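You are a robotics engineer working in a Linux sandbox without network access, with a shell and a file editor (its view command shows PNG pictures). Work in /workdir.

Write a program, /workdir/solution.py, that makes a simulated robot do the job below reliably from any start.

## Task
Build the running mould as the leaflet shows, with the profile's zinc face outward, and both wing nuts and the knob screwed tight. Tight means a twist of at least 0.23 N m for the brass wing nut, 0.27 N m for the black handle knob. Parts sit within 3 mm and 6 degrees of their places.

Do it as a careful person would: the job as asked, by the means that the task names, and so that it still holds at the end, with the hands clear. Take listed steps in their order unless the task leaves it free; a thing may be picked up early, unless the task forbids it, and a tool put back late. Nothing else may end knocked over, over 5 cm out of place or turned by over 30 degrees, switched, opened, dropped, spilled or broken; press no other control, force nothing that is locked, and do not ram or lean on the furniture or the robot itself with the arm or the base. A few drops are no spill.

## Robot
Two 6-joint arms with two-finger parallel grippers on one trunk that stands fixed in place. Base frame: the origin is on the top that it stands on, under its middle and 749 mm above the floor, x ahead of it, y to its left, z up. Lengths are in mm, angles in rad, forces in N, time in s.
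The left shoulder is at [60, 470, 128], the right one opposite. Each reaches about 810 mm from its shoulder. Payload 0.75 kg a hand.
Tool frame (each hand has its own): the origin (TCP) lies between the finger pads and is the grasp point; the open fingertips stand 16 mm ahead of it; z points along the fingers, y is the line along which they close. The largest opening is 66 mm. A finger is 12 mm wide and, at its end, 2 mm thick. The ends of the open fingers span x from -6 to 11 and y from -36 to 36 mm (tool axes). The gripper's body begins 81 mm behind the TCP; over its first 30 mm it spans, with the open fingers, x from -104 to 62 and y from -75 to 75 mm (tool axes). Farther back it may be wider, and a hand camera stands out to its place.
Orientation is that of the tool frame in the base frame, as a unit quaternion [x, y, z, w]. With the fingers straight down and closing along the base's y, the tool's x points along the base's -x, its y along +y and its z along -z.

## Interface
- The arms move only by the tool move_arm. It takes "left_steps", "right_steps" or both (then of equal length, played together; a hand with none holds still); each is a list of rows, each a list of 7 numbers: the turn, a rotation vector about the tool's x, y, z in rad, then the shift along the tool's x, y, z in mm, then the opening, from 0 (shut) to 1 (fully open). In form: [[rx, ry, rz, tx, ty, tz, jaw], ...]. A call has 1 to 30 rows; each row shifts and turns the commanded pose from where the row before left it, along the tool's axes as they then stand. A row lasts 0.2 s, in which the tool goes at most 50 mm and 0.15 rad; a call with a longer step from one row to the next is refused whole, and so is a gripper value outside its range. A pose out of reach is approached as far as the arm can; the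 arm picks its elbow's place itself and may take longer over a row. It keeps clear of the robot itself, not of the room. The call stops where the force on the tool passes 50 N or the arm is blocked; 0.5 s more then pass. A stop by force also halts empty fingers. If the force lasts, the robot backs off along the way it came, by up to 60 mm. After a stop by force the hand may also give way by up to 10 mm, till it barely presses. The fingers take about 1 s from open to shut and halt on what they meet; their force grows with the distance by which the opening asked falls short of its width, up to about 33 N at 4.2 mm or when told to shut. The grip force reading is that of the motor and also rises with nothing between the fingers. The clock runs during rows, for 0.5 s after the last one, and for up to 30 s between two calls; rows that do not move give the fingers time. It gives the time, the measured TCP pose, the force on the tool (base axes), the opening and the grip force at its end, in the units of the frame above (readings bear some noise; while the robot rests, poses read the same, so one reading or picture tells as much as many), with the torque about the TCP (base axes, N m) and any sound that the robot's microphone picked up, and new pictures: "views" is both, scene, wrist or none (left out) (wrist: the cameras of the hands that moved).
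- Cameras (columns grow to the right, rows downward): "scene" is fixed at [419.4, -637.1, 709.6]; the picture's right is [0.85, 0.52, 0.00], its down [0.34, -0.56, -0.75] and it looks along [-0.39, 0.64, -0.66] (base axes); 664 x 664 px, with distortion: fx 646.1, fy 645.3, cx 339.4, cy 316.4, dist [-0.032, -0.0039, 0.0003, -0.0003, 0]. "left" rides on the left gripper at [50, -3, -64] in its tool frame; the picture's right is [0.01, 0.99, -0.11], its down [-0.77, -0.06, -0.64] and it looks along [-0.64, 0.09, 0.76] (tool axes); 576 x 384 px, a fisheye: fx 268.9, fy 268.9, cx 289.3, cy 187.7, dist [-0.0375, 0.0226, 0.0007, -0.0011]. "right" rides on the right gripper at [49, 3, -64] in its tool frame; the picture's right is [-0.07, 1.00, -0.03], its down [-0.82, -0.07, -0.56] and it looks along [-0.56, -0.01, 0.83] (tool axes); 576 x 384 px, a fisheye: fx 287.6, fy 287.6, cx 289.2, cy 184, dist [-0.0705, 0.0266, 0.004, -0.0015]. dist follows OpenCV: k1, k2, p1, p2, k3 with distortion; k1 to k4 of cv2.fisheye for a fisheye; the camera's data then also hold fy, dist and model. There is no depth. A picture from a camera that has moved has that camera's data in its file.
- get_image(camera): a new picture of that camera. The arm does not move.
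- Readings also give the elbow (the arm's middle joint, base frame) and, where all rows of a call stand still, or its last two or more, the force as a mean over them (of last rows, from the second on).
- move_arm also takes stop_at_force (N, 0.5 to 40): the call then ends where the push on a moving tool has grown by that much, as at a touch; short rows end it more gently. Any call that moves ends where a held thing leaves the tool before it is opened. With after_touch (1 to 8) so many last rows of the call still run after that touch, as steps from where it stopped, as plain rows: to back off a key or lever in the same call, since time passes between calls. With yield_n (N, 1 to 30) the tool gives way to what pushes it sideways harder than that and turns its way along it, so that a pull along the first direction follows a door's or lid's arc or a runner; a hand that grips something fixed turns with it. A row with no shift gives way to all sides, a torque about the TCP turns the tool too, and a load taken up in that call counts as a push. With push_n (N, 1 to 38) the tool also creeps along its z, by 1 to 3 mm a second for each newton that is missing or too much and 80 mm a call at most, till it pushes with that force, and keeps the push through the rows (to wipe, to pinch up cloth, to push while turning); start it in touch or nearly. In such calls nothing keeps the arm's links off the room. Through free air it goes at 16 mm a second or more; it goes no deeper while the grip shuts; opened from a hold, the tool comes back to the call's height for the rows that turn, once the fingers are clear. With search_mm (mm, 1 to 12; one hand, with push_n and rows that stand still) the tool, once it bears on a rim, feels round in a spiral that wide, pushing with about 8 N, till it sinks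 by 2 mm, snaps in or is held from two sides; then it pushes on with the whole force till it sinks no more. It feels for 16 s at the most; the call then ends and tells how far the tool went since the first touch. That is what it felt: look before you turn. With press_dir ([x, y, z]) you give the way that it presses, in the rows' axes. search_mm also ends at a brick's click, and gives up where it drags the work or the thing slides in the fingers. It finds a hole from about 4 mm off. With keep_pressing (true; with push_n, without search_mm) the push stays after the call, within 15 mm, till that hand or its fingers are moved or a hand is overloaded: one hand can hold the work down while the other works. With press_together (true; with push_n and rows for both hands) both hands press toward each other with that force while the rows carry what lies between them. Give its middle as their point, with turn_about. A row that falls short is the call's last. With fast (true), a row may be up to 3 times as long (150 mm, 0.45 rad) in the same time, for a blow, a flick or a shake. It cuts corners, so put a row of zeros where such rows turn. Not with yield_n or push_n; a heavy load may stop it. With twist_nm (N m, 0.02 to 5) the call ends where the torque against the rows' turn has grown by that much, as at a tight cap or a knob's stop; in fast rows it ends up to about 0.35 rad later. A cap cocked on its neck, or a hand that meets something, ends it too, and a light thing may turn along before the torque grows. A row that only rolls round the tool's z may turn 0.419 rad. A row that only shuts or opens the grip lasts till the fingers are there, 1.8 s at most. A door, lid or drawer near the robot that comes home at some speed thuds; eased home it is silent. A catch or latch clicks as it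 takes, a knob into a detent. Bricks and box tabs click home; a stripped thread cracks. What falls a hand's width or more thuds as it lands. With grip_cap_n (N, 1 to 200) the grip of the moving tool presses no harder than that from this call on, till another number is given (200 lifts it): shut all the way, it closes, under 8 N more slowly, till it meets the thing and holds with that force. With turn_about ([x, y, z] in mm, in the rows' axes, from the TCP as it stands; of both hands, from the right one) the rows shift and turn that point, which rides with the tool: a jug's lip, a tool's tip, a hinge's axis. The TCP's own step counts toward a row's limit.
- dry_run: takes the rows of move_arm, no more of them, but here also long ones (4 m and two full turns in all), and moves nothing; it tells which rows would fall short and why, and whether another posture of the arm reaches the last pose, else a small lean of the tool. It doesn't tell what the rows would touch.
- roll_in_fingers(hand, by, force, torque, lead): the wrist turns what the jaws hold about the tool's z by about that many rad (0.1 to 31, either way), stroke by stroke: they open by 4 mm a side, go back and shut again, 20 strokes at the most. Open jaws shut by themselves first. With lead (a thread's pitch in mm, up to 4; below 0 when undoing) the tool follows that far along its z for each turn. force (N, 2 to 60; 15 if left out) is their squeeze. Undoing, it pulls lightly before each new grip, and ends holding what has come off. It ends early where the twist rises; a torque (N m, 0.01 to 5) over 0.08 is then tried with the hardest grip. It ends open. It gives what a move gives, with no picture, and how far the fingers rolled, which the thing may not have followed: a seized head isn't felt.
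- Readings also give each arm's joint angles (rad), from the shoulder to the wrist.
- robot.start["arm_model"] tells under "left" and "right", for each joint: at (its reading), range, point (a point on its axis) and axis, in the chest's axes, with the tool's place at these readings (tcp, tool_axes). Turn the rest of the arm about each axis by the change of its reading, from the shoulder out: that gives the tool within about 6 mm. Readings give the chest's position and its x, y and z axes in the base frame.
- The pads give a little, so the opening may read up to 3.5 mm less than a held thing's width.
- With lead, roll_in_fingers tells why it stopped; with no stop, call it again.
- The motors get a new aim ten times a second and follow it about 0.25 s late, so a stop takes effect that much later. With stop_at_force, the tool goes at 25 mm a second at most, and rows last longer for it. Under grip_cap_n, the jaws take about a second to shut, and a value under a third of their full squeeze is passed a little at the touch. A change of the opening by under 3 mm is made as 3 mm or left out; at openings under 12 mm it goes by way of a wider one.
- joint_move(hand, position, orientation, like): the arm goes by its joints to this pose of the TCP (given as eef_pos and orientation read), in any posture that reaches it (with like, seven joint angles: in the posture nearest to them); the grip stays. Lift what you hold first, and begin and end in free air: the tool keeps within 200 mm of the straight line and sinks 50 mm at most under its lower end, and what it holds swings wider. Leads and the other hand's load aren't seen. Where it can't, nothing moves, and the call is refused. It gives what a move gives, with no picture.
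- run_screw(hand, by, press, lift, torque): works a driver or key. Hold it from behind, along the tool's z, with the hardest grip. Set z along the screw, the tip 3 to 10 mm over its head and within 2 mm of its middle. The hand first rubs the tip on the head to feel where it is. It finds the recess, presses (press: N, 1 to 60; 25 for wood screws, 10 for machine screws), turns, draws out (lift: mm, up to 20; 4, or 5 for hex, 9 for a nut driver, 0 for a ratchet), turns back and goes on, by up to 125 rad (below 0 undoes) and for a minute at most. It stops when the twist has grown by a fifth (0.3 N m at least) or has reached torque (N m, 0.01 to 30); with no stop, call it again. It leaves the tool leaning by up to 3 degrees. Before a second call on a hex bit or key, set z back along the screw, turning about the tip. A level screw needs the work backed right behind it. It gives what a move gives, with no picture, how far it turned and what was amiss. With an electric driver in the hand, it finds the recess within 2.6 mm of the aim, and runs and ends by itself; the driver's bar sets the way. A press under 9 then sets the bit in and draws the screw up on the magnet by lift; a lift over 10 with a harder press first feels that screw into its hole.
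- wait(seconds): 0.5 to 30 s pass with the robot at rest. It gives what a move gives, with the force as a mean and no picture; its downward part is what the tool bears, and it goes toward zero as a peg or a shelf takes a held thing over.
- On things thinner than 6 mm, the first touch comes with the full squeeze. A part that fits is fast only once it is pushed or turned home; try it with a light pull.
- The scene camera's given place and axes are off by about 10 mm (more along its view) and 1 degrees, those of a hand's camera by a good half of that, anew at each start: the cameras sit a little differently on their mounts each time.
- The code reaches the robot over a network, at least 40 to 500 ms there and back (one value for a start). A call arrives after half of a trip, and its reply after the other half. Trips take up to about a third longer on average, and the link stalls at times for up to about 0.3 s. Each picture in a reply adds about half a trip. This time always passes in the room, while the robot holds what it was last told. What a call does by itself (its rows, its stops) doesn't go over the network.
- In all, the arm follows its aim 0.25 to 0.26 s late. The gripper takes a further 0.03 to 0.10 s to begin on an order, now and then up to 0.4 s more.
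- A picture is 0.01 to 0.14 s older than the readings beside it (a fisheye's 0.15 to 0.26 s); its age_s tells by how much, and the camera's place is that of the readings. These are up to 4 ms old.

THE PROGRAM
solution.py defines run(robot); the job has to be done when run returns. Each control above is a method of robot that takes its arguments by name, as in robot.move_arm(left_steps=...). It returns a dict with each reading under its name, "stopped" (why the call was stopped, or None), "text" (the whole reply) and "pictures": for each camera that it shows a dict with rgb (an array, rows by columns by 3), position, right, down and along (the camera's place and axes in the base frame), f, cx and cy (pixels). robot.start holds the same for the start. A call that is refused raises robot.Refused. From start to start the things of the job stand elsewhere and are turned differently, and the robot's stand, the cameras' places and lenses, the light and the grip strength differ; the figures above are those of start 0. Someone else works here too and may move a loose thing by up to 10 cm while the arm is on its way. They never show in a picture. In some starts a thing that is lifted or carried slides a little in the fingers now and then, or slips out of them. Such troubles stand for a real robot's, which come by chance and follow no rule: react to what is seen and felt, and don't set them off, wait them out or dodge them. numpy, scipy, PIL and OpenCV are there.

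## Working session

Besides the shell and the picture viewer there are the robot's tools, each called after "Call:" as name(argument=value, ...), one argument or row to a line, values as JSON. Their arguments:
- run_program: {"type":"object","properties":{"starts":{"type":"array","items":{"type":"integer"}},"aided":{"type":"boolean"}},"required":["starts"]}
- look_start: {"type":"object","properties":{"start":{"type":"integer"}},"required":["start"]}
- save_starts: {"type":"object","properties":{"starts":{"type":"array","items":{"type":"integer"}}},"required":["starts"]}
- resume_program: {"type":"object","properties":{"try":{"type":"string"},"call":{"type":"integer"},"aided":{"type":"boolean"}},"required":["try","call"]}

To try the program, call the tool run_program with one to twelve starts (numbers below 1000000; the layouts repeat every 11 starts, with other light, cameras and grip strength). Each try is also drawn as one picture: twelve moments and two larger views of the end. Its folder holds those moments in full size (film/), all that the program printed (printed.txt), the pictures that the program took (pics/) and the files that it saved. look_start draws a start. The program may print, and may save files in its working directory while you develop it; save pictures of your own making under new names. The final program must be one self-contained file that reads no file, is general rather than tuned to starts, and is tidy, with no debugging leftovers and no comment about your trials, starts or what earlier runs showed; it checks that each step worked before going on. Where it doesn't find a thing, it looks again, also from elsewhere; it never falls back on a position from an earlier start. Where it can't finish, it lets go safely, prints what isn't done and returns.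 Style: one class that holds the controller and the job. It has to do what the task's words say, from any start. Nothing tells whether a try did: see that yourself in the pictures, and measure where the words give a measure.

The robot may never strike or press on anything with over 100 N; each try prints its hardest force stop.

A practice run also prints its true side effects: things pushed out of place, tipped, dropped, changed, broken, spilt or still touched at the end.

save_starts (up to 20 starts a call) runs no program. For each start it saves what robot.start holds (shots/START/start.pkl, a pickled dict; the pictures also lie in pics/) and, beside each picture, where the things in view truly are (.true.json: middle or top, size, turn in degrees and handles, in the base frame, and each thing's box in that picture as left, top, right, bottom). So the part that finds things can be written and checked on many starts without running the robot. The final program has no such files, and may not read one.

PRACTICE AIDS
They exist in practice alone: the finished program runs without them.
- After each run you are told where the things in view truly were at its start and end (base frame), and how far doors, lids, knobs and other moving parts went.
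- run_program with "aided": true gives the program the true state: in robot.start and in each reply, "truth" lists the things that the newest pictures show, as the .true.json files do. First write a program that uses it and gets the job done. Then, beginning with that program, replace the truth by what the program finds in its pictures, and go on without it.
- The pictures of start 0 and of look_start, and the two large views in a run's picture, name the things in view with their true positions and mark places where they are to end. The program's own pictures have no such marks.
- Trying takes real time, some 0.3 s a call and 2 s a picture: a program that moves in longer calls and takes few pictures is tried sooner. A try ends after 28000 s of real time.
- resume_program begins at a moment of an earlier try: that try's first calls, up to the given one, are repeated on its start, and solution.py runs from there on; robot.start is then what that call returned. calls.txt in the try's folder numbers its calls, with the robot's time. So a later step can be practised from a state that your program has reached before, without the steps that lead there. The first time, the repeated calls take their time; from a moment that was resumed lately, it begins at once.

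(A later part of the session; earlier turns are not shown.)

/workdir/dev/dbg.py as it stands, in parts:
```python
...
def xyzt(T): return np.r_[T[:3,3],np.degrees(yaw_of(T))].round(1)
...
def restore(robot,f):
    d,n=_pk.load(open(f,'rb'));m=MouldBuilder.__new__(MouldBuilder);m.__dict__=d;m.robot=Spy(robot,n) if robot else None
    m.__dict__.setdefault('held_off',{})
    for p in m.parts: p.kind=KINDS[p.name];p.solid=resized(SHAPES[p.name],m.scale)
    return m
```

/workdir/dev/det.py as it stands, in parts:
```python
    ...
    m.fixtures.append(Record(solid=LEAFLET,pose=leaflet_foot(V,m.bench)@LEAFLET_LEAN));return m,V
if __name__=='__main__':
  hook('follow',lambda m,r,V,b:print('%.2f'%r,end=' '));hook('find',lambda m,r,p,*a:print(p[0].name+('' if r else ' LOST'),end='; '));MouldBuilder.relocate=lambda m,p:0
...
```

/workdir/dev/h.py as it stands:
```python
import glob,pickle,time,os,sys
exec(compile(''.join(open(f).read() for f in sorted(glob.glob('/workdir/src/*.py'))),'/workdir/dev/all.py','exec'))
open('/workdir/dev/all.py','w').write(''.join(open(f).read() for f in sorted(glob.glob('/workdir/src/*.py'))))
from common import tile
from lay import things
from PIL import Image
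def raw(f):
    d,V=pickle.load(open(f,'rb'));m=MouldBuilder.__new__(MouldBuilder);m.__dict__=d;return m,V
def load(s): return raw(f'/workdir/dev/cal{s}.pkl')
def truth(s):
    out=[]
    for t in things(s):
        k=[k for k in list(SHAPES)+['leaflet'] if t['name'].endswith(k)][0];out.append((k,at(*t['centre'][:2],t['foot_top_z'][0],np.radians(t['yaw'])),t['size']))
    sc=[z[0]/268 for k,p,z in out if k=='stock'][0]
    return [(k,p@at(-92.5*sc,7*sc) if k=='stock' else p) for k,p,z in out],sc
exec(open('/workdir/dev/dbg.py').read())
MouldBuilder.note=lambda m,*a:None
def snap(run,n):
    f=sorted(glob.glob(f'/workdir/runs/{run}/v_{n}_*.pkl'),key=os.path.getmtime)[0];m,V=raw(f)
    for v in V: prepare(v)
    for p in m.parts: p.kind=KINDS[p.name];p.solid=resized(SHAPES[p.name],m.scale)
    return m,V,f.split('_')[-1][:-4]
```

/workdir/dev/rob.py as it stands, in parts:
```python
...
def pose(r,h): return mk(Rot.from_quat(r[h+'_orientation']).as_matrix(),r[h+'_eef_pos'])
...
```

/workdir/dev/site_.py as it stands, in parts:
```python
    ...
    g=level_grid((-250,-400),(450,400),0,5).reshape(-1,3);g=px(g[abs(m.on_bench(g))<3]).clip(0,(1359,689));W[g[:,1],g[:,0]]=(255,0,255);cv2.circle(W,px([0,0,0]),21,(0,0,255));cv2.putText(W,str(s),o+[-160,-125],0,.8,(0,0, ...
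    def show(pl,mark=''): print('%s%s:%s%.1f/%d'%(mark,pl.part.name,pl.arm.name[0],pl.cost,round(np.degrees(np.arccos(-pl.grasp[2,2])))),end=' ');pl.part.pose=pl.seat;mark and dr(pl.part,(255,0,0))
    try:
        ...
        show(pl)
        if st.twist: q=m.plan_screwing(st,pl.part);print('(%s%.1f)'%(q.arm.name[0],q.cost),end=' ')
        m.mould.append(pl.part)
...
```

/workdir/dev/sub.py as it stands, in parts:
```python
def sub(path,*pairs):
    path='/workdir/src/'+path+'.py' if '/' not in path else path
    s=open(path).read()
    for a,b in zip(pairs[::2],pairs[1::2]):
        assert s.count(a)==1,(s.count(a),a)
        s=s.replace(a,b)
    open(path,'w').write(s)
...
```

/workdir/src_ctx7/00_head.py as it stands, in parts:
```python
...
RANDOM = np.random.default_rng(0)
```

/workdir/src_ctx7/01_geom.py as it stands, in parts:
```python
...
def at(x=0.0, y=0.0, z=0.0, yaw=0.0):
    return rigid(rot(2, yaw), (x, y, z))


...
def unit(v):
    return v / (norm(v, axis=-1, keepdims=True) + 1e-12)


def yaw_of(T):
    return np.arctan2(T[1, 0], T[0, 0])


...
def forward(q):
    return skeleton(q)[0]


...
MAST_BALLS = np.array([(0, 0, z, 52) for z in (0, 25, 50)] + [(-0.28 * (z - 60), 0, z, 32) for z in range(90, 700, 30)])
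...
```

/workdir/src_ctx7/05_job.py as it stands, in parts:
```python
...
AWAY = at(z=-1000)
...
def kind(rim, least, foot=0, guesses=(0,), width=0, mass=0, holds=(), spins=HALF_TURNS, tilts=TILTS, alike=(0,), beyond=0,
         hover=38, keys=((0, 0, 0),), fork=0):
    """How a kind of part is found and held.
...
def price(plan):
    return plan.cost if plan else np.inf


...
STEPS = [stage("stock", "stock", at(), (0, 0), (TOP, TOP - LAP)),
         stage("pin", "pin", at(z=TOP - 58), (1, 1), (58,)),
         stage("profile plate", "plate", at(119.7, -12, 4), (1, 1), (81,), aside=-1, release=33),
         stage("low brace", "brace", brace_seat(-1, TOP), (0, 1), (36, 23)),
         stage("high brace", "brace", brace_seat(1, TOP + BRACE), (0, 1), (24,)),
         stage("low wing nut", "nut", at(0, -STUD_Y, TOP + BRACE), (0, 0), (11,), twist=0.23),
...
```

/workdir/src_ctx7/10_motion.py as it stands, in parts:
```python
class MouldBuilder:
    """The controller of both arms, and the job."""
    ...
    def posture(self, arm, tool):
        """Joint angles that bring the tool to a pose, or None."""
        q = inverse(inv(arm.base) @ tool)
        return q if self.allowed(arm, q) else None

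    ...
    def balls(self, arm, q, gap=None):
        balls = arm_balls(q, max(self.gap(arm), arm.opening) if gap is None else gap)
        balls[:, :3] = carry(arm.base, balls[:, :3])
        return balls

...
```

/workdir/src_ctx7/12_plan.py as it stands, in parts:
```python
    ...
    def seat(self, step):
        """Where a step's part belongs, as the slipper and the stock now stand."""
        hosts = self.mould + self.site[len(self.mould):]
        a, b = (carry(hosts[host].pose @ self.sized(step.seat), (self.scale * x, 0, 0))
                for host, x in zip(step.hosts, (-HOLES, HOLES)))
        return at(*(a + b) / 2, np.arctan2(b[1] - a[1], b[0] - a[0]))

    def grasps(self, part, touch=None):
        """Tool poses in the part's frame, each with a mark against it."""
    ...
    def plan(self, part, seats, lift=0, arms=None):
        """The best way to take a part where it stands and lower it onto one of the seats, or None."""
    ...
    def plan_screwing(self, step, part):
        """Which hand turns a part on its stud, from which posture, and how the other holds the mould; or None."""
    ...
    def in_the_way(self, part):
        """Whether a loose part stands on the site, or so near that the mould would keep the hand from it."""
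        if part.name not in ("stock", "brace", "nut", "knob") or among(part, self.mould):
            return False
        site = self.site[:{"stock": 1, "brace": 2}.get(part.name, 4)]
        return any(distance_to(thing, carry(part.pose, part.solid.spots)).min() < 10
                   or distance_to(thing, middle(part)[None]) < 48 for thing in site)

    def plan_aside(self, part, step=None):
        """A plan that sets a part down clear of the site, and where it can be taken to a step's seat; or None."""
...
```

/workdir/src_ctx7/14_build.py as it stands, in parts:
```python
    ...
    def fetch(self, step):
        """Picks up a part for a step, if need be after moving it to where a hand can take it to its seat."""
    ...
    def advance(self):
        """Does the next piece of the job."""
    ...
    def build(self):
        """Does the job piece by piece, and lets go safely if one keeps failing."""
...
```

```bash
cd /workdir/dev && cat > t49.py <<'EOF'
from h import *
m=restore(None,'/workdir/runs/037_start49/ck_114.pkl')
m.meets_base=lambda arm,q:norm(forward(q)[:2,3])<170
for p in m.parts: print(p.name,xyzt(p.pose),m.in_the_way(p))
for p in m.parts:
    if m.in_the_way(p):
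        print(p.name,'aside',m.plan_aside(p) is not None,'self',m.plan(p,[p.pose]))
        for g,mk in list(m.grasps(p))[:]:
            for arm in m.arms:
                t=p.pose@g
                low,high=m.posture(arm,at(z=5)@t),m.posture(arm,at(z=60)@t)
                if low is None or high is None: continue
                gap=m.scale*p.kind.width+12
                room=m.room(np.vstack([m.balls(arm,q,gap)[:-4] for q in [low,(low+high)/2,high]]),[p],MAST_BALLS+(0,0,0,12))
                print(arm.name,round(mk,2),round(np.degrees(yaw_of(t))),round(room,1),end=' | ')
EOF
python3 t49.py
```

```text
brace [ -39.7 -331.    -4.5  166.5] False
brace [ 146.6 -204.    -4.6    6. ] False
slipper [  98.3 -108.7   -4.3   81.7] False
stock [-13.8 151.2  -4.5 113.3] False
block [ 56.5 181.6  -4.5  99.8] False
pin [71.1 95.1 -0.7 -0. ] False
plate [ 55.2 195.7  -1.1 -81. ] False
knob [115.  213.2  -4.1   0. ] False
nut [253.5 151.9  -4.4  95. ] False
nut [90.2 45.8 -4.1 45.1] True
nut aside False self None
left 0.0 -135 -17.2 | right 0.0 -135 -17.2 | left 0.26 -135 -8.7 | right 0.26 -135 -8.7 | left 0.26 -135 -31.3 | right 0.26 -135 -31.3 | left 0.52 -135 -13.3 | right 0.52 -135 -13.3 | left 0.52 -135 -43.4 | right 0.52 -135 -43.4 | left 0.79 -135 -11.0 | left 0.79 -135 -50.9 | right 0.79 -135 -50.9 | left 0.0 45 -31.6 | right 0.0 45 -31.6 | left 0.26 45 -34.7 | right 0.26 45 -34.7 | left 0.26 45 -15.2 | right 0.26 45 -15.2 | left 0.52 45 -36.6 | right 0.52 45 -36.6 | left 0.52 45 -12.7 | right 0.52 45 -12.7 | left 0.79 45 -39.3 | right 0.79 45 -39.3 | left 0.79 45 -7.4 | 
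```

View /workdir/runs/037_start49/film.png

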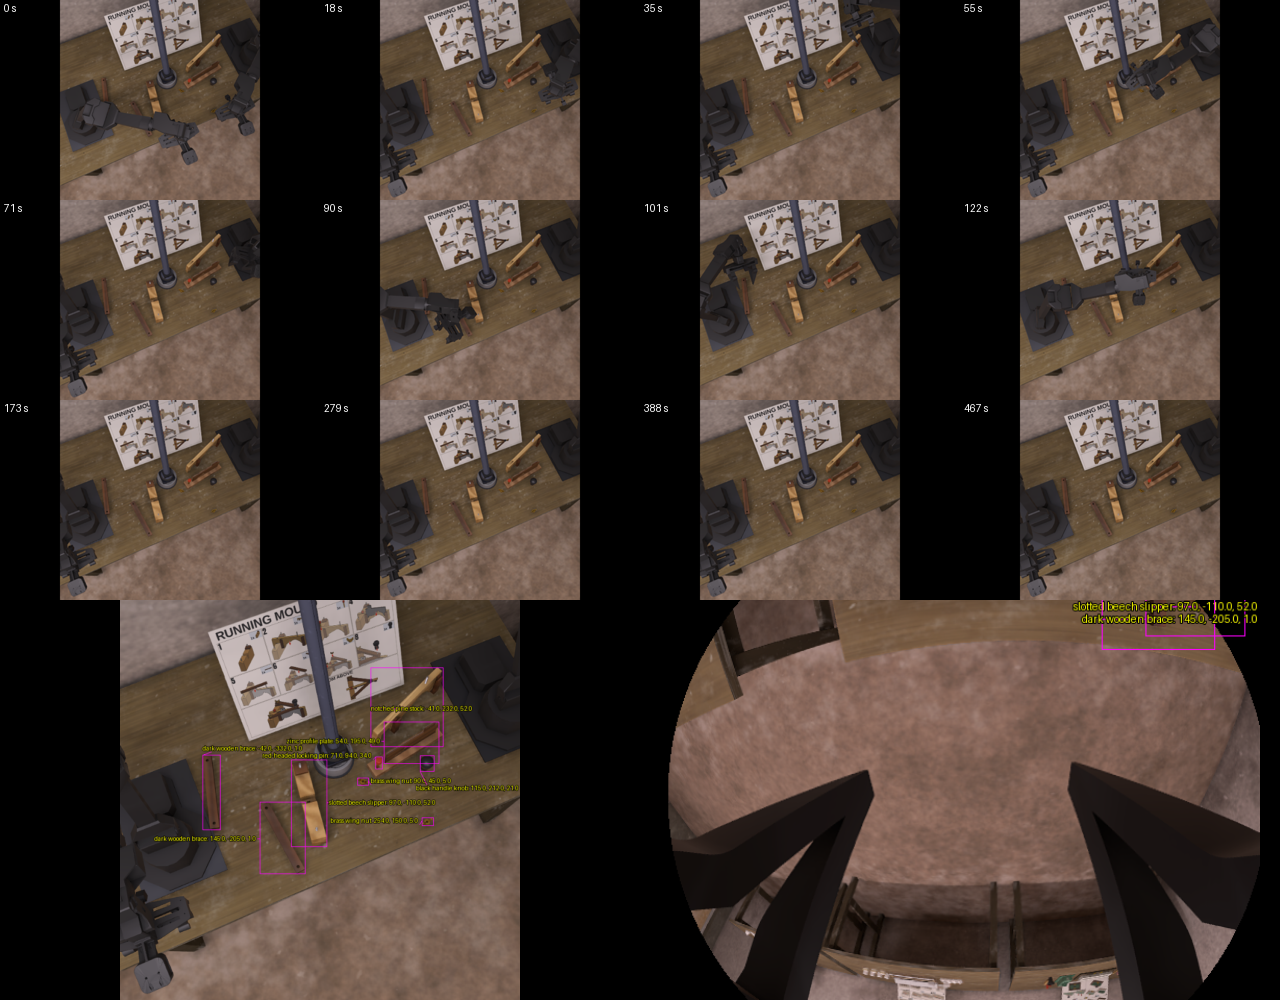

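```bash
cd /workdir/dev && cat sub.py && python3 - <<'EOF'
from sub import sub
sub('12_plan','''        for part in filter(self.in_the_way, self.parts):
            part.pose = AWAY
            yield 1 + (part.name != "nut")
''','''        for part in filter(self.in_the_way, self.parts):
            yield 1 + (part.name != "nut") + price(self.plan(part, [part.pose])) / 2
            part.pose = AWAY
''')
EOF
cat > sim.py <<'EOF'
"""offline planning test: run build() with teleports from a set_up checkpoint"""
from h import *
import re
def ck(run):
    n=[int(l.split()[0]) for l in open(f'/workdir/runs/{run}/log.txt') if 'checkpoint set_up' in l][0]
    return f'/workdir/runs/{run}/ck_{n}.pkl'
def show(pl,mark=''): return '%s%s:%s%.1f/%d'%(mark,pl.part.name[:3],pl.arm.name[0],pl.cost,round(np.degrees(np.arccos(-pl.grasp[2,2]))))
def meets(self,arm,q):
    T=forward(q);r=norm(T[:2,3]);u=unit(T[:2,3]);lean=-(T[:2,2]@u)
    radial=abs(T[:2,1]@u)
    if abs(T[1,3])<141+abs(T[1,1])*0 and -215<T[0,3]<110 and T[2,3]<-105 and abs(T[1,1])>.5: return True
    return r<(150+25*radial)-170*max(0,lean)
MouldBuilder.meets_base=meets
def simulate(m,jit=None):
    out=[]
    def take(pl): m.errand=pl;pl.home=pl.part.pose;out.append(show(pl))
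    def put(arm,spot): m.errand.part.pose=spot@at(*RANDOM.normal(size=2),0,RANDOM.normal()*.01);out[-1]='*'+out[-1]
    def drag(pl): pl.part.pose=pl.seat;out.append(show(pl,'~'))
    def set_on(st):
        m.fetch(st);m.errand.part.pose=m.errand.seat@at(z=-st.release);return m.errand.part
    def screw(st,p):
        pl=m.plan_screwing(st,p)
        if not pl: raise RuntimeError('noscrew')
        out.append('(%s%.1f)'%(pl.arm.name[0],pl.cost))
    m.take,m.put_down,m.drag,m.set_on,m.screw,m.lock_square=take,put,drag,set_on,screw,screw
    try:
        while len(m.mould)<=len(STEPS):
            m.advance()
            if len(m.mould)==1: out.append(str(xyzt(m.mould[0].pose)[[0,1,3]].round().astype(int)))
    except RuntimeError as e: out.append('FAIL '+str(e))
    return ' '.join(out)
if __name__=='__main__':
  for run in sys.argv[1:]:
    run=os.path.basename(run)
    m=restore(None,ck(run));m.errand=None;m.site=[]
    for a in m.arms: a.mishaps=[]
    t=time.time();r=simulate(m);s=int(run.split('start')[1]);print(s,s%11,'%.2f'%m.scale,'%.0fs'%(time.time()-t),r,flush=True)
EOF
(python3 sim.py ../runs/037_start* > s1.txt 2>&1 & python3 sim.py ../runs/031_start* > s2.txt 2>&1; wait); cat s1.txt s2.txt
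```

```text
def sub(path,*pairs):
    path='/workdir/src/'+path+'.py' if '/' not in path else path
    s=open(path).read()
    for a,b in zip(pairs[::2],pairs[1::2]):
        assert s.count(a)==1,(s.count(a),a)
        s=s.replace(a,b)
    open(path,'w').write(s)
def cut(path,a,b,new):
    s=open('/workdir/src/'+path+'.py').read();i=s.index(a);j=s.index(b) if b else len(s);open('/workdir/src/'+path+'.py','w').write(s[:i]+new+s[j:])
44 0 1.05 65s *nut:r1.6/30 *nut:l0.0/0 *sli:r0.0/0 [185 -45 100] sto:l0.0/0 pin:r0.1/0 pla:l0.7/10 bra:r0.2/0 ~bra:r0.0/0 bra:r0.0/0 nut:l0.1/0 (r0.5) nut:l0.2/0 (l0.5) kno:l0.1/0 (l0.4)
45 1 0.97 26s *nut:r0.0/0 *sli:r0.0/0 [186 -30  60] sto:l0.0/0 pin:l0.0/0 pla:l0.0/0 bra:r0.2/0 bra:r0.2/0 nut:r0.1/0 (r0.6) nut:l0.1/0 (l0.4) kno:l0.0/0 (l0.5)
46 2 1.01 21s *sli:l0.1/0 [306 -28 160] sto:r0.0/0 pin:r0.0/0 pla:r0.0/0 bra:l0.2/0 bra:l0.2/0 nut:r0.6/20 (l0.4) nut:r0.1/0 (r0.3) kno:r0.0/0 (l0.5)
47 3 0.98 22s *nut:l0.0/0 *sli:r0.0/0 [201  60 -91] sto:l0.0/0 pin:l0.0/0 pla:l0.4/0 bra:r0.2/0 bra:r0.0/0 nut:l0.1/0 (r0.4) nut:l0.1/0 (l0.5) kno:l0.7/20 (r0.5)
48 4 0.94 29s *sli:l0.0/0 [213  29 -50] sto:r0.0/0 pin:r0.1/0 pla:r0.0/0 bra:l0.3/0 bra:l0.3/0 nut:r0.1/0 (r0.3) nut:r0.6/20 (l0.4) kno:r0.0/0 (r0.5)
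49 5 0.93 8s *sli:r0.0/0 [ 231  -16 -150] sto:l0.1/0 pin:l0.1/0 pla:l0.1/0 bra:r0.2/0 bra:r0.2/0 nut:l0.1/0 (l0.4) nut:l1.1/20 (r0.4) kno:l0.4/10 (r0.6)
50 6 1.03 32s *nut:l0.0/0 *sli:r0.0/0 [ 186   47 -120] sto:l0.0/0 pin:l0.1/0 pla:l0.1/0 bra:r0.2/0 ~bra:r0.2/0 bra:r0.0/0 nut:l0.1/0 (l0.3) nut:l0.1/0 (r0.3) kno:l0.5/20 (r0.5)
51 7 1.00 24s *sli:r0.0/0 [229 -30 150] sto:l0.0/0 pin:l0.2/0 pla:l0.0/0 bra:r0.3/0 ~bra:r0.3/10 bra:r0.0/0 nut:l0.1/0 (l0.4) nut:l0.6/20 (r0.3) kno:l0.0/0 (r0.7)
52 8 0.96 30s *nut:l0.0/0 *sli:r0.0/0 [198 -14 150] sto:l0.0/0 pin:l0.0/0 pla:l0.0/0 bra:r0.4/0 ~bra:r0.3/10 bra:r0.0/0 nut:l0.1/0 (l0.4) nut:l0.4/10 (r0.3) kno:l0.3/10 (r1.0)
53 9 0.99 22s *sli:r0.0/0 [ 184   30 -130] sto:l0.0/0 pin:l0.0/0 pla:l0.1/0 bra:r0.2/0 bra:r0.0/0 nut:l0.1/0 (l0.3) nut:l0.3/10 (r0.3) kno:l0.5/20 (r0.6)
54 10 1.00 11s *sli:l0.0/0 [216  45 -90] sto:r0.0/0 pin:l0.1/0 pla:r0.0/0 bra:l0.2/0 bra:l0.2/0 nut:r0.1/0 (r1.1) nut:l0.4/0 (l0.5) kno:r0.0/0 (r0.5)
33 0 1.05 34s *nut:l0.0/0 *nut:l1.7/10 *sli:r0.0/0 [ 230   60 -141] sto:l0.0/0 pin:l0.1/0 pla:l0.1/0 bra:r0.3/0 ~bra:r0.0/0 bra:r0.0/0 nut:l0.1/0 (l0.3) nut:l0.1/0 (r0.3) kno:l0.1/0 (r0.4)
34 1 0.97 26s *nut:r0.0/0 *sli:r0.0/0 [ 218   15 -149] sto:l0.0/0 pin:l0.0/0 pla:l0.0/0 bra:r0.2/0 bra:r0.2/0 nut:l0.1/0 (l0.4) nut:r0.1/0 (r0.4) kno:l0.3/0 (l1.1)
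35 2 1.00 18s *sli:l0.1/0 [304 -29 159] sto:r0.0/0 pin:r0.0/0 pla:r0.0/0 bra:l0.2/0 bra:l0.2/0 nut:r0.6/20 (l0.5) nut:r0.1/0 (r0.3) kno:r0.0/0 (l0.5)
36 3 0.98 23s *nut:l0.0/0 *sli:r0.0/0 [186 -29 129] sto:l0.0/0 pin:l0.0/0 pla:l0.0/0 bra:r0.3/0 bra:r0.0/0 nut:l0.1/0 (l0.3) nut:l0.3/10 (r0.3) kno:l0.0/0 (l0.5)
37 4 0.94 29s *sli:l0.0/0 [216  30 -50] sto:r0.0/0 pin:r0.1/0 pla:r0.0/0 bra:l0.3/0 bra:l0.3/0 nut:r0.1/0 (r0.3) nut:r0.6/20 (l0.4) kno:r0.0/0 (r0.5)
38 5 0.93 9s *sli:r0.0/0 [ 230  -13 -150] sto:l0.1/0 pin:l0.0/0 pla:l0.1/0 bra:r0.2/0 bra:r0.2/0 nut:l0.1/0 (l0.4) nut:l1.3/20 (r0.4) kno:l0.4/10 (r0.6)
39 6 1.03 32s *nut:l0.0/0 *sli:r0.0/0 [ 201   45 -120] sto:l0.0/0 pin:l0.1/0 pla:l0.2/0 bra:r0.2/0 ~bra:r0.2/0 bra:r0.0/0 nut:l0.1/0 (l0.3) nut:l0.1/0 (r0.3) kno:l0.5/20 (r0.5)
40 7 1.00 24s *sli:r0.0/0 [247 -29 150] sto:l0.0/0 pin:l0.3/0 pla:l0.0/0 bra:r0.4/0 ~bra:r0.3/10 bra:r0.0/0 nut:l0.1/0 (l0.5) nut:l0.6/20 (r0.3) kno:l0.0/0 (l0.5)
41 8 0.96 32s *nut:l0.0/0 *sli:r0.0/0 [200 -46 139] sto:l0.0/0 pin:l0.2/0 pla:l0.0/0 bra:r0.2/0 ~bra:r0.3/10 bra:r0.0/0 nut:l0.0/0 (l0.4) nut:l0.6/20 (r0.3) kno:l0.3/10 (r0.9)
42 9 0.99 21s *sli:r0.0/0 [ 187   30 -130] sto:l0.0/0 pin:l0.0/0 pla:l0.1/0 bra:r0.2/0 bra:r0.0/0 nut:l0.1/0 (l0.3) nut:l0.3/10 (r0.3) kno:l0.5/20 (r0.5)
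43 10 1.00 12s *sli:l0.0/0 [199  46 -80] sto:r0.0/0 pin:l0.1/0 pla:r0.0/0 bra:l0.2/0 bra:l0.1/0 nut:r0.1/0 (r0.6) nut:l0.4/0 (l1.6) kno:r0.0/0 (r0.5)
```

```bash
cd /workdir; for s in 44 45 46 47 48 50 51 52 53 54; do echo "== $s"; grep -E 'skew|MISHAP|checkpoint knob|  stud|sunk [0-9]{2}|sunk [7-9]' runs/037_start$s/log.txt | cut -c1-120; done
```

```text
== 44
  240 MISHAP the nut isn't where it should be
  923 skew [173.3 0.6 -0.3 -91.4] [173.7 1.0 0.2]
  1039 skew [173.4 -0.5 -0.6 -91.7] [173.4 0.6 -0.0]
  1403 == checkpoint knob t 2255.50 cpu 256
== 45
  836 skew [161.0 -0.6 1.1 -84.5] [159.7 -0.0 -0.5]
  982 skew [160.8 -1.3 0.6 -84.6] [159.9 -0.4 -0.4]
  1367 == checkpoint knob t 2108.10 cpu 142
== 46
  390 sunk 25.61
  497 MISHAP the left arm was stopped on its way
  782 skew [165.1 0.3 -0.8 -88.9] [166.1 -0.6 -0.3]
  914 skew [165.3 1.1 -0.3 -88.5] [166.0 0.4 0.1]
  1261 == checkpoint knob t 2209.70 cpu 145
== 47
  818 skew [-1.0 -86.5 162.1 -3.0] [161.5 -2.6 0.3]
  852 skew [0.1 -87.1 162.1 -1.4] [161.6 -0.8 0.2]
  893 skew [0.4 -87.2 162.3 -1.2] [161.8 -0.7 0.5]
  1052 skew [-0.3 -87.1 161.9 -1.7] [161.9 -0.2 -0.0]
  1132 skew [0.9 -86.7 162.4 -0.1] [162.4 0.9 0.2]
  1219 skew [0.5 -86.8 162.2 -0.6] [162.1 0.9 -0.3]
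  1563 == checkpoint knob t 2511.50 cpu 150
== 48
  362 MISHAP the plate isn't where it should be
  728 skew [0.4 -83.1 156.2 -0.5] [155.2 -0.2 -0.1]
  871 skew [0.8 -82.6 156.2 0.7] [155.8 1.6 0.1]
  1244 == checkpoint knob t 1971.00 cpu 143
== 50
  1237 skew [170.1 0.1 -0.9 -90.4] [170.7 0.7 -0.5]
  1365 skew [169.6 1.7 -0.6 -90.2] [170.4 1.4 0.0]
  1439 skew [169.9 2.9 0.3 -89.9] [171.2 2.2 -0.0]
  1478 skew [170.4 -0.4 -0.7 -90.6] [171.4 -1.2 0.0]
  1569 skew [170.8 -0.9 -0.6 -90.6] [171.4 -1.8 0.0]
  1911 == checkpoint knob t 2145.80 cpu 162
== 51
  1112 skew [1.2 -88.9 167.3 -1.2] [166.5 -0.8 -0.0]
  1151 skew [1.2 -88.7 167.3 -1.0] [166.2 -0.8 0.1]
  1187 skew [1.3 -89.0 166.5 0.4] [166.5 0.7 0.2]
  1319 skew [1.3 -88.8 166.0 1.6] [165.5 2.5 -0.1]
  1397 skew [0.9 -89.0 165.4 1.5] [165.7 2.5 -0.2]
  1439 skew [0.0 -89.4 165.9 -1.2] [166.0 -0.2 0.0]
  1478 skew [1.0 -89.3 165.8 0.8] [166.2 -0.1 -0.1]
  1574 skew [1.6 -88.8 166.0 2.2] [166.1 2.5 -0.3]
  1650 skew [0.6 -89.0 165.3 1.3] [165.7 2.5 0.4]
  1685 skew [-0.3 -89.5 165.7 -1.7] [165.8 -1.3 -0.1]
  1723 skew [0.5 -89.0 165.7 0.5] [165.8 1.6 0.3]
  1814 skew [1.1 -88.9 166.0 1.1] [166.3 2.4 -0.2]
  2223 == checkpoint knob t 2936.50 cpu 166
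== 52
  860 skew [159.8 -0.6 0.3 -84.2] [159.0 -0.5 0.1]
  996 skew [159.2 -0.3 -0.1 -84.4] [158.6 -0.5 0.1]
  1395 == checkpoint knob t 1882.10 cpu 151
== 53
  716 skew [163.8 0.9 0.9 -86.5] [163.3 1.3 -0.9]
  753 skew [163.8 -2.2 -0.4 -87.3] [163.5 -2.2 -0.6]
  788 skew [163.5 -2.9 -1.2 -86.9] [163.2 -2.4 -0.2]
  934 skew [163.3 0.0 0.1 -86.7] [163.7 1.5 -0.1]
  1331 == checkpoint knob t 2049.10 cpu 144
== 54
  661 skew [165.0 -2.5 -0.9 -87.8] [164.9 -2.1 0.6]
  700 skew [165.1 -0.2 0.5 -87.9] [164.6 0.9 0.1]
  830 skew [165.2 0.2 0.6 -87.5] [165.3 1.3 -0.1]
  1179 == checkpoint knob t 2248.20 cpu 131
```

```bash
cd /workdir && cat sh.sh lg.sh; cat dev/lay.py; for s in 44 45 46 47 48 49 50 51 52 53 54; do echo "== $((s%11))" $(grep TRUE runs/037_start$s/log.txt | awk '$1<93' | sed -E 's/ *[0-9]+ TRUE //; s/tilt 0//; s/\.0+//g; s/ yaw//; s/, -?[0-9]+\]/]/' | sort | tr '\n' ' '); done
```

```text
#!/bin/sh
awk -v a=$2 -v b=$3 '{n=($1=="!"||$1=="?"||$1=="refused")?$2:$1; if(n+0>=a&&n+0<=b)print}' /workdir/runs/$1/log.txt | grep -vE "${4:-settle}" | cut -c1-190
#!/bin/sh
grep -vE "${2:-settle}" /workdir/runs/$1/log.txt | cut -c1-200 | sed -E 's/(settle \[[^]]*\] \[[^]]*\]).*\]/\1/;'
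import json,glob,numpy as np,cv2
from PIL import Image
def things(s):
    T={}
    for f in glob.glob(f'/workdir/shots/{s}/pics/*.true.json'):
        for t in json.load(open(f))['things']: T[(t['name'],tuple(t['centre']))]=t
    return list(T.values())
if __name__=='__main__':
    W=np.full((3*400,4*440,3),255,np.uint8)
    for s in range(11):
        o=np.array([220+440*(s%4),250+400*(s//4)]);px=lambda p:(o+.4*np.array(p)[...,::-1]*-1).astype(np.int32)
        for k,col in((s,(0,0,0)),(s+11,(255,0,0))):
            for t in things(k):
                a=np.radians(t['yaw']);R=np.array([[np.cos(a),-np.sin(a)],[np.sin(a),np.cos(a)]]);c=np.array([[1,1],[1,-1],[-1,-1],[-1,1]])*t['size'][:2]/2@R.T+t['centre'][:2]
                cv2.polylines(W,[px(c)],True,col)
                if 'slipper' in t['name']: cv2.line(W,px(t['centre'][:2]),px(t['centre'][:2]+R@[226,0]),(0,160,0))
                if 'stock' in t['name']: cv2.circle(W,px(t['centre'][:2]+R@[-92,7]),3,(0,160,0))
                if 'leaf' in t['name']: print(k,t['centre'],t['size'],t['yaw'])
        cv2.circle(W,px([0,0]),20,(0,0,255))
        for y in(470,-470): cv2.circle(W,px([60,y]),5,(0,0,255));cv2.ellipse(W,px([60,y]),(218,218),0,-40+180*(y<0),40+180*(y<0),(180,180,255))
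        cv2.putText(W,str(s),o+[-200,-220],0,.8,(0,0,0))
    Image.fromarray(W).save('/workdir/dev/a.png')
== 0 block [93, 168] 89 brace [-25, -332] -179 brace [77, -234] -155 knob [168, 293] 81 leaflet [-267, -163] 90 nut [145, 43] 103 nut [235, 116] 95 pin [92, 68] 139 plate [94, 183] -91 slipper [87, -123] 97 stock [-130, 235] 95
== 1 block [118, 157] 89 brace [-10, -311] -164 brace [31, -229] 169 knob [183, 315] 42 leaflet [-203, 120] 95 nut [188, -3] 103 nut [236, 223] 90 pin [116, 65] -92 plate [118, 172] -91 slipper [15, -126] 92 stock [-11, 195] 84
== 2 block [139, -135] -94 brace [167, 275] -5 brace [198, 329] -11 knob [9, -292] -83 leaflet [482, -18] -98 nut [-19, -173] -55 nut [53, -82] -100 pin [146, -40] -16 plate [138, -150] 86 slipper [142, 179] -88 stock [241, -266] -127
== 3 block [110, 222] 96 brace [136, -224] -180 brace [173, -287] -169 knob [173, 357] 136 leaflet [-272, -41] 97 nut [193, 87] 86 nut [234, 170] 65 pin [120, 129] -104 plate [109, 236] -84 slipper [112, -106] 81 stock [-120, 204] 87
== 4 block [229, -169] 112 brace [149, 342] 11 brace [158, 271] 12 knob [38, -285] -61 leaflet [453, 197] -98 nut [-3, -208] -81 nut [10, -106] -115 pin [262, -252] 147 plate [224, -156] -68 slipper [168, 153] -107 stock [142, -214] 107
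== 5 block [57, 181] 100 brace [-42, -332] 166 brace [145, -205] -174 knob [115, 212] 73 leaflet [-234, 42] 89 nut [254, 150] 95 nut [90, 45] 44 pin [71, 94] -55 plate [54, 195] -80 slipper [97, -110] 81 stock [-41, 232] 113
== 6 block [79, 218] 82 brace [-3, -334] -179 brace [51, -254] -179 knob [239, 321] 120 leaflet [-283, 20] 86 nut [192, 183] 71 nut [214, 46] 91 pin [66, 120] 62 plate [81, 233] -98 slipper [53, -131] 110 stock [-66, 218] 115
== 7 block [98, 232] 94 brace [173, -238] -178 brace [42, -347] -170 knob [187, 300] 95 leaflet [-193, -16] 92 nut [208, 123] 100 nut [244, 166] 130 pin [105, 137] 16 plate [97, 247] -86 slipper [55, -169] 79 stock [-29, 215] 115
== 8 block [64, 204] 114 brace [89, -332] 179 brace [95, -257] -178 knob [72, 337] 68 leaflet [-279, 3] 102 nut [154, 80] 99 nut [205, 173] 72 pin [101, 120] 1 plate [58, 217] -66 slipper [99, -156] 94 stock [-124, 128] 93
== 9 block [47, 220] 70 brace [104, -304] -177 brace [94, -247] -168 knob [161, 377] 91 leaflet [-252, -120] 87 nut [185, 125] 75 nut [207, 219] 127 pin [15, 132] -169 plate [52, 234] -110 slipper [38, -144] 103 stock [-65, 192] 94
== 10 block [298, -115] -84 brace [234, 351] 15 brace [75, 245] 11 knob [113, -295] -41 leaflet [445, 41] -78 nut [106, -183] -116 nut [67, -98] -103 pin [287, -21] -84 plate [299, -130] 96 slipper [190, 134] -88 stock [210, -280] -71
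```

```bash
cd /workdir && ./sh.sh 037_start44 225 275 'settle|lower' | head -40; echo ======; ./sh.sh 037_start46 380 530 'settle|lower|follow' | head -60; cat runs/037_start46/err.txt | grep -E 'line|Error'; echo =====; ./sh.sh 037_start48 345 420 'settle|lower' | head -50
```

```text
  233 site [185.0 -45.0 -8.6 100.0]
  240 TRUE nut [169.0, -46.0, 1.0] yaw 102.00 tilt 0
  240 follow nut 1 0.03 [1.9 -1.2 -0.1 0.0 0.0 -3.5]
  240 follow nut 1 0.09 [4.7 11.8 -0.1 -0.0 0.0 -10.1]
  240 follow nut 1 0.04 [7.4 -8.6 -0.1 -0.0 0.0 -0.3]
  240 follow nut 1 0.03 [1.9 -10.0 -0.1 -0.0 0.0 36.9]
  240 follow nut 1 0.09 [4.5 12.2 -0.1 -0.0 0.0 -11.0]
  240 MISHAP the nut isn't where it should be
  240 == checkpoint mishap t 289.70 cpu 129
  266 follow nut 4 0.04 [0.0 -2.9 -0.2 -0.0 0.0 0.9]
  266 follow nut 4 0.29 [-0.1 0.0 0.0 -0.0 0.0 -0.2]
  266 follow nut 4 0.30 [-0.0 0.1 0.0 0.0 -0.0 -0.2]
  266 follow nut 4 0.38 [0.1 0.1 0.1 0.0 -0.0 3.6]
  266 follow nut 4 0.69 [-0.1 0.0 0.1 0.0 -0.0 11.7]
  266 follow nut 4 0.69 [-0.1 0.1 0.1 0.0 -0.0 -17.7]
  266 follow nut 4 0.43 [0.1 0.0 0.0 0.0 -0.0 -3.8]
  266 find nut True [173.1 -46.0 -8.5 102.3]
  266 relocated nut [173.1 -46.0 -8.5 102.3]
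======
  381 grip 4.40 5.04 32.80
  384 watcher True [-179.2 -110.2 -101.4]
  386 TRUE plate [137.0, -150.0, 74.0] yaw 86.00 tilt 0
  390 sunk 25.61
  402 grip 4.40 5.04 33.40
  405 watcher True [-150.7 -150.7 -99.0]
  407 TRUE plate [137.0, -148.0, 101.0] yaw 86.00 tilt 1
  411 sunk -1.07
  411 take plate None right tilt 0.00 0.04
  417 watcher True [81.9 -138.1 -64.6]
  419 TRUE plate [199.0, 24.0, 149.0] yaw 162.00 tilt 1
  421 off [-1.3 -0.5 93.8 -1.3 -0.6 93.5] [-5.9 0.1 -0.4]
  425 TRUE plate [198.0, 24.0, 143.0] yaw 162.00 tilt 0
  427 off [0.2 -0.9 87.1 0.2 -0.8 87.4] [-1.2 2.7 0.3]
  433 TRUE plate [198.0, 24.0, 128.0] yaw 162.00 tilt 1
  435 off [0.2 0.4 71.4 0.2 0.1 71.7] [-6.3 4.4 -2.0]
  445 TRUE plate [198.0, 24.0, 90.0] yaw 162.00 tilt 1
  447 off [0.7 0.5 33.1 0.7 0.6 34.4] [-10.8 12.1 0.5]
  447 == checkpoint inserted profile plate t 652.60 cpu 96
  452 TRUE plate [198.0, 23.0, 55.0] yaw 162.00 tilt 0
  454 rest True 2 [-0.3 0.4 13.8 -0.4 0.0 17.5]
  474 rest True 4 [-0.2 -1.8 -0.8 -0.2 0.2 -0.6]
  474 == checkpoint profile plate t 718.00 cpu 99
  493 grip 25.10 26.19 32.80
  496 TRUE brace [167.0, 274.0, 49.0] yaw -5.00 tilt 0
  496 sunk -1.09
  496 take brace None left tilt 0.00 0.16
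   ! 497 move_arm stopped in row 10 (left hand): the held thing left the tool; the commanded pose is now the measured one
  497 MISHAP the left arm was stopped on its way
  497 == checkpoint mishap t 754.10 cpu 100
  510 TRUE brace [184.0, 217.0, 3.0] yaw 40.00 tilt 0
  522 relocated slipper [305.3 -29.7 -2.0 160.3]
  File "solution.py", line 1928, in build
  File "solution.py", line 1868, in advance
  File "solution.py", line 1970, in g
  File "solution.py", line 1854, in mount
  File "solution.py", line 1844, in set_on
  File "solution.py", line 1970, in g
  File "solution.py", line 1647, in insert
  File "solution.py", line 1460, in approach
  File "solution.py", line 960, in travel
  File "solution.py", line 953, in glide
    raise RuntimeError(f"the {arm.name} arm was stopped on its way")
RuntimeError: the left arm was stopped on its way
=====
  346 TRUE pin [210.0, 15.0, 58.0] yaw 97.00 tilt 0
  348 follow pin 2 0.78 [-1.4 -0.3 1.3 -0.0 1.5 0.0]
  348 follow slipper 2 0.83 [-0.2 0.4 -0.1 0.1 -0.0 -0.0]
  348 off [-0.2 -1.1 -1.7] [-8.5 23.1 -0.0]
  348 == checkpoint inserted pin t 431.70 cpu 96
  355 follow pin 2 0.86 [0.7 -0.7 0.0 0.1 0.0 -0.0]
  355 follow pin 2 0.73 [0.4 -0.8 1.0 0.2 0.0 -0.0]
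  355 follow pin 2 0.87 [0.1 -0.0 0.0 0.0 -0.1 -0.0]
  355 follow slipper 2 0.80 [0.4 -0.3 0.4 0.0 -0.1 0.1]
  355 rest True 2 [-0.1 -0.3 -0.6]
  355 == checkpoint pin t 440.60 cpu 97
  362 follow block 1 0.10 [-0.7 -0.1 -0.3 -0.0 -0.0 0.1]
  362 follow block 1 0.09 [-0.7 -0.1 -0.3 -0.0 -0.0 0.1]
  362 follow block 1 0.09 [-0.7 -0.0 -0.3 -0.0 -0.0 0.1]
  362 follow block 1 0.08 [-0.7 -0.1 -0.3 -0.0 -0.0 0.2]
  362 follow block 1 0.09 [-0.7 -0.0 -0.3 -0.0 -0.0 0.1]
  362 MISHAP the plate isn't where it should be
  362 == checkpoint mishap t 458.80 cpu 98
  386 follow slipper 4 0.87 [0.4 -0.3 -0.0 -0.1 -0.0 0.0]
  386 relocated slipper [215.8 14.9 -2.2 -49.9]
  405 follow block 4 1.21 [-0.4 0.3 0.0 0.0 -0.0 -0.1]
  405 relocated block [233.1 -169.6 -2.2 111.9]
```

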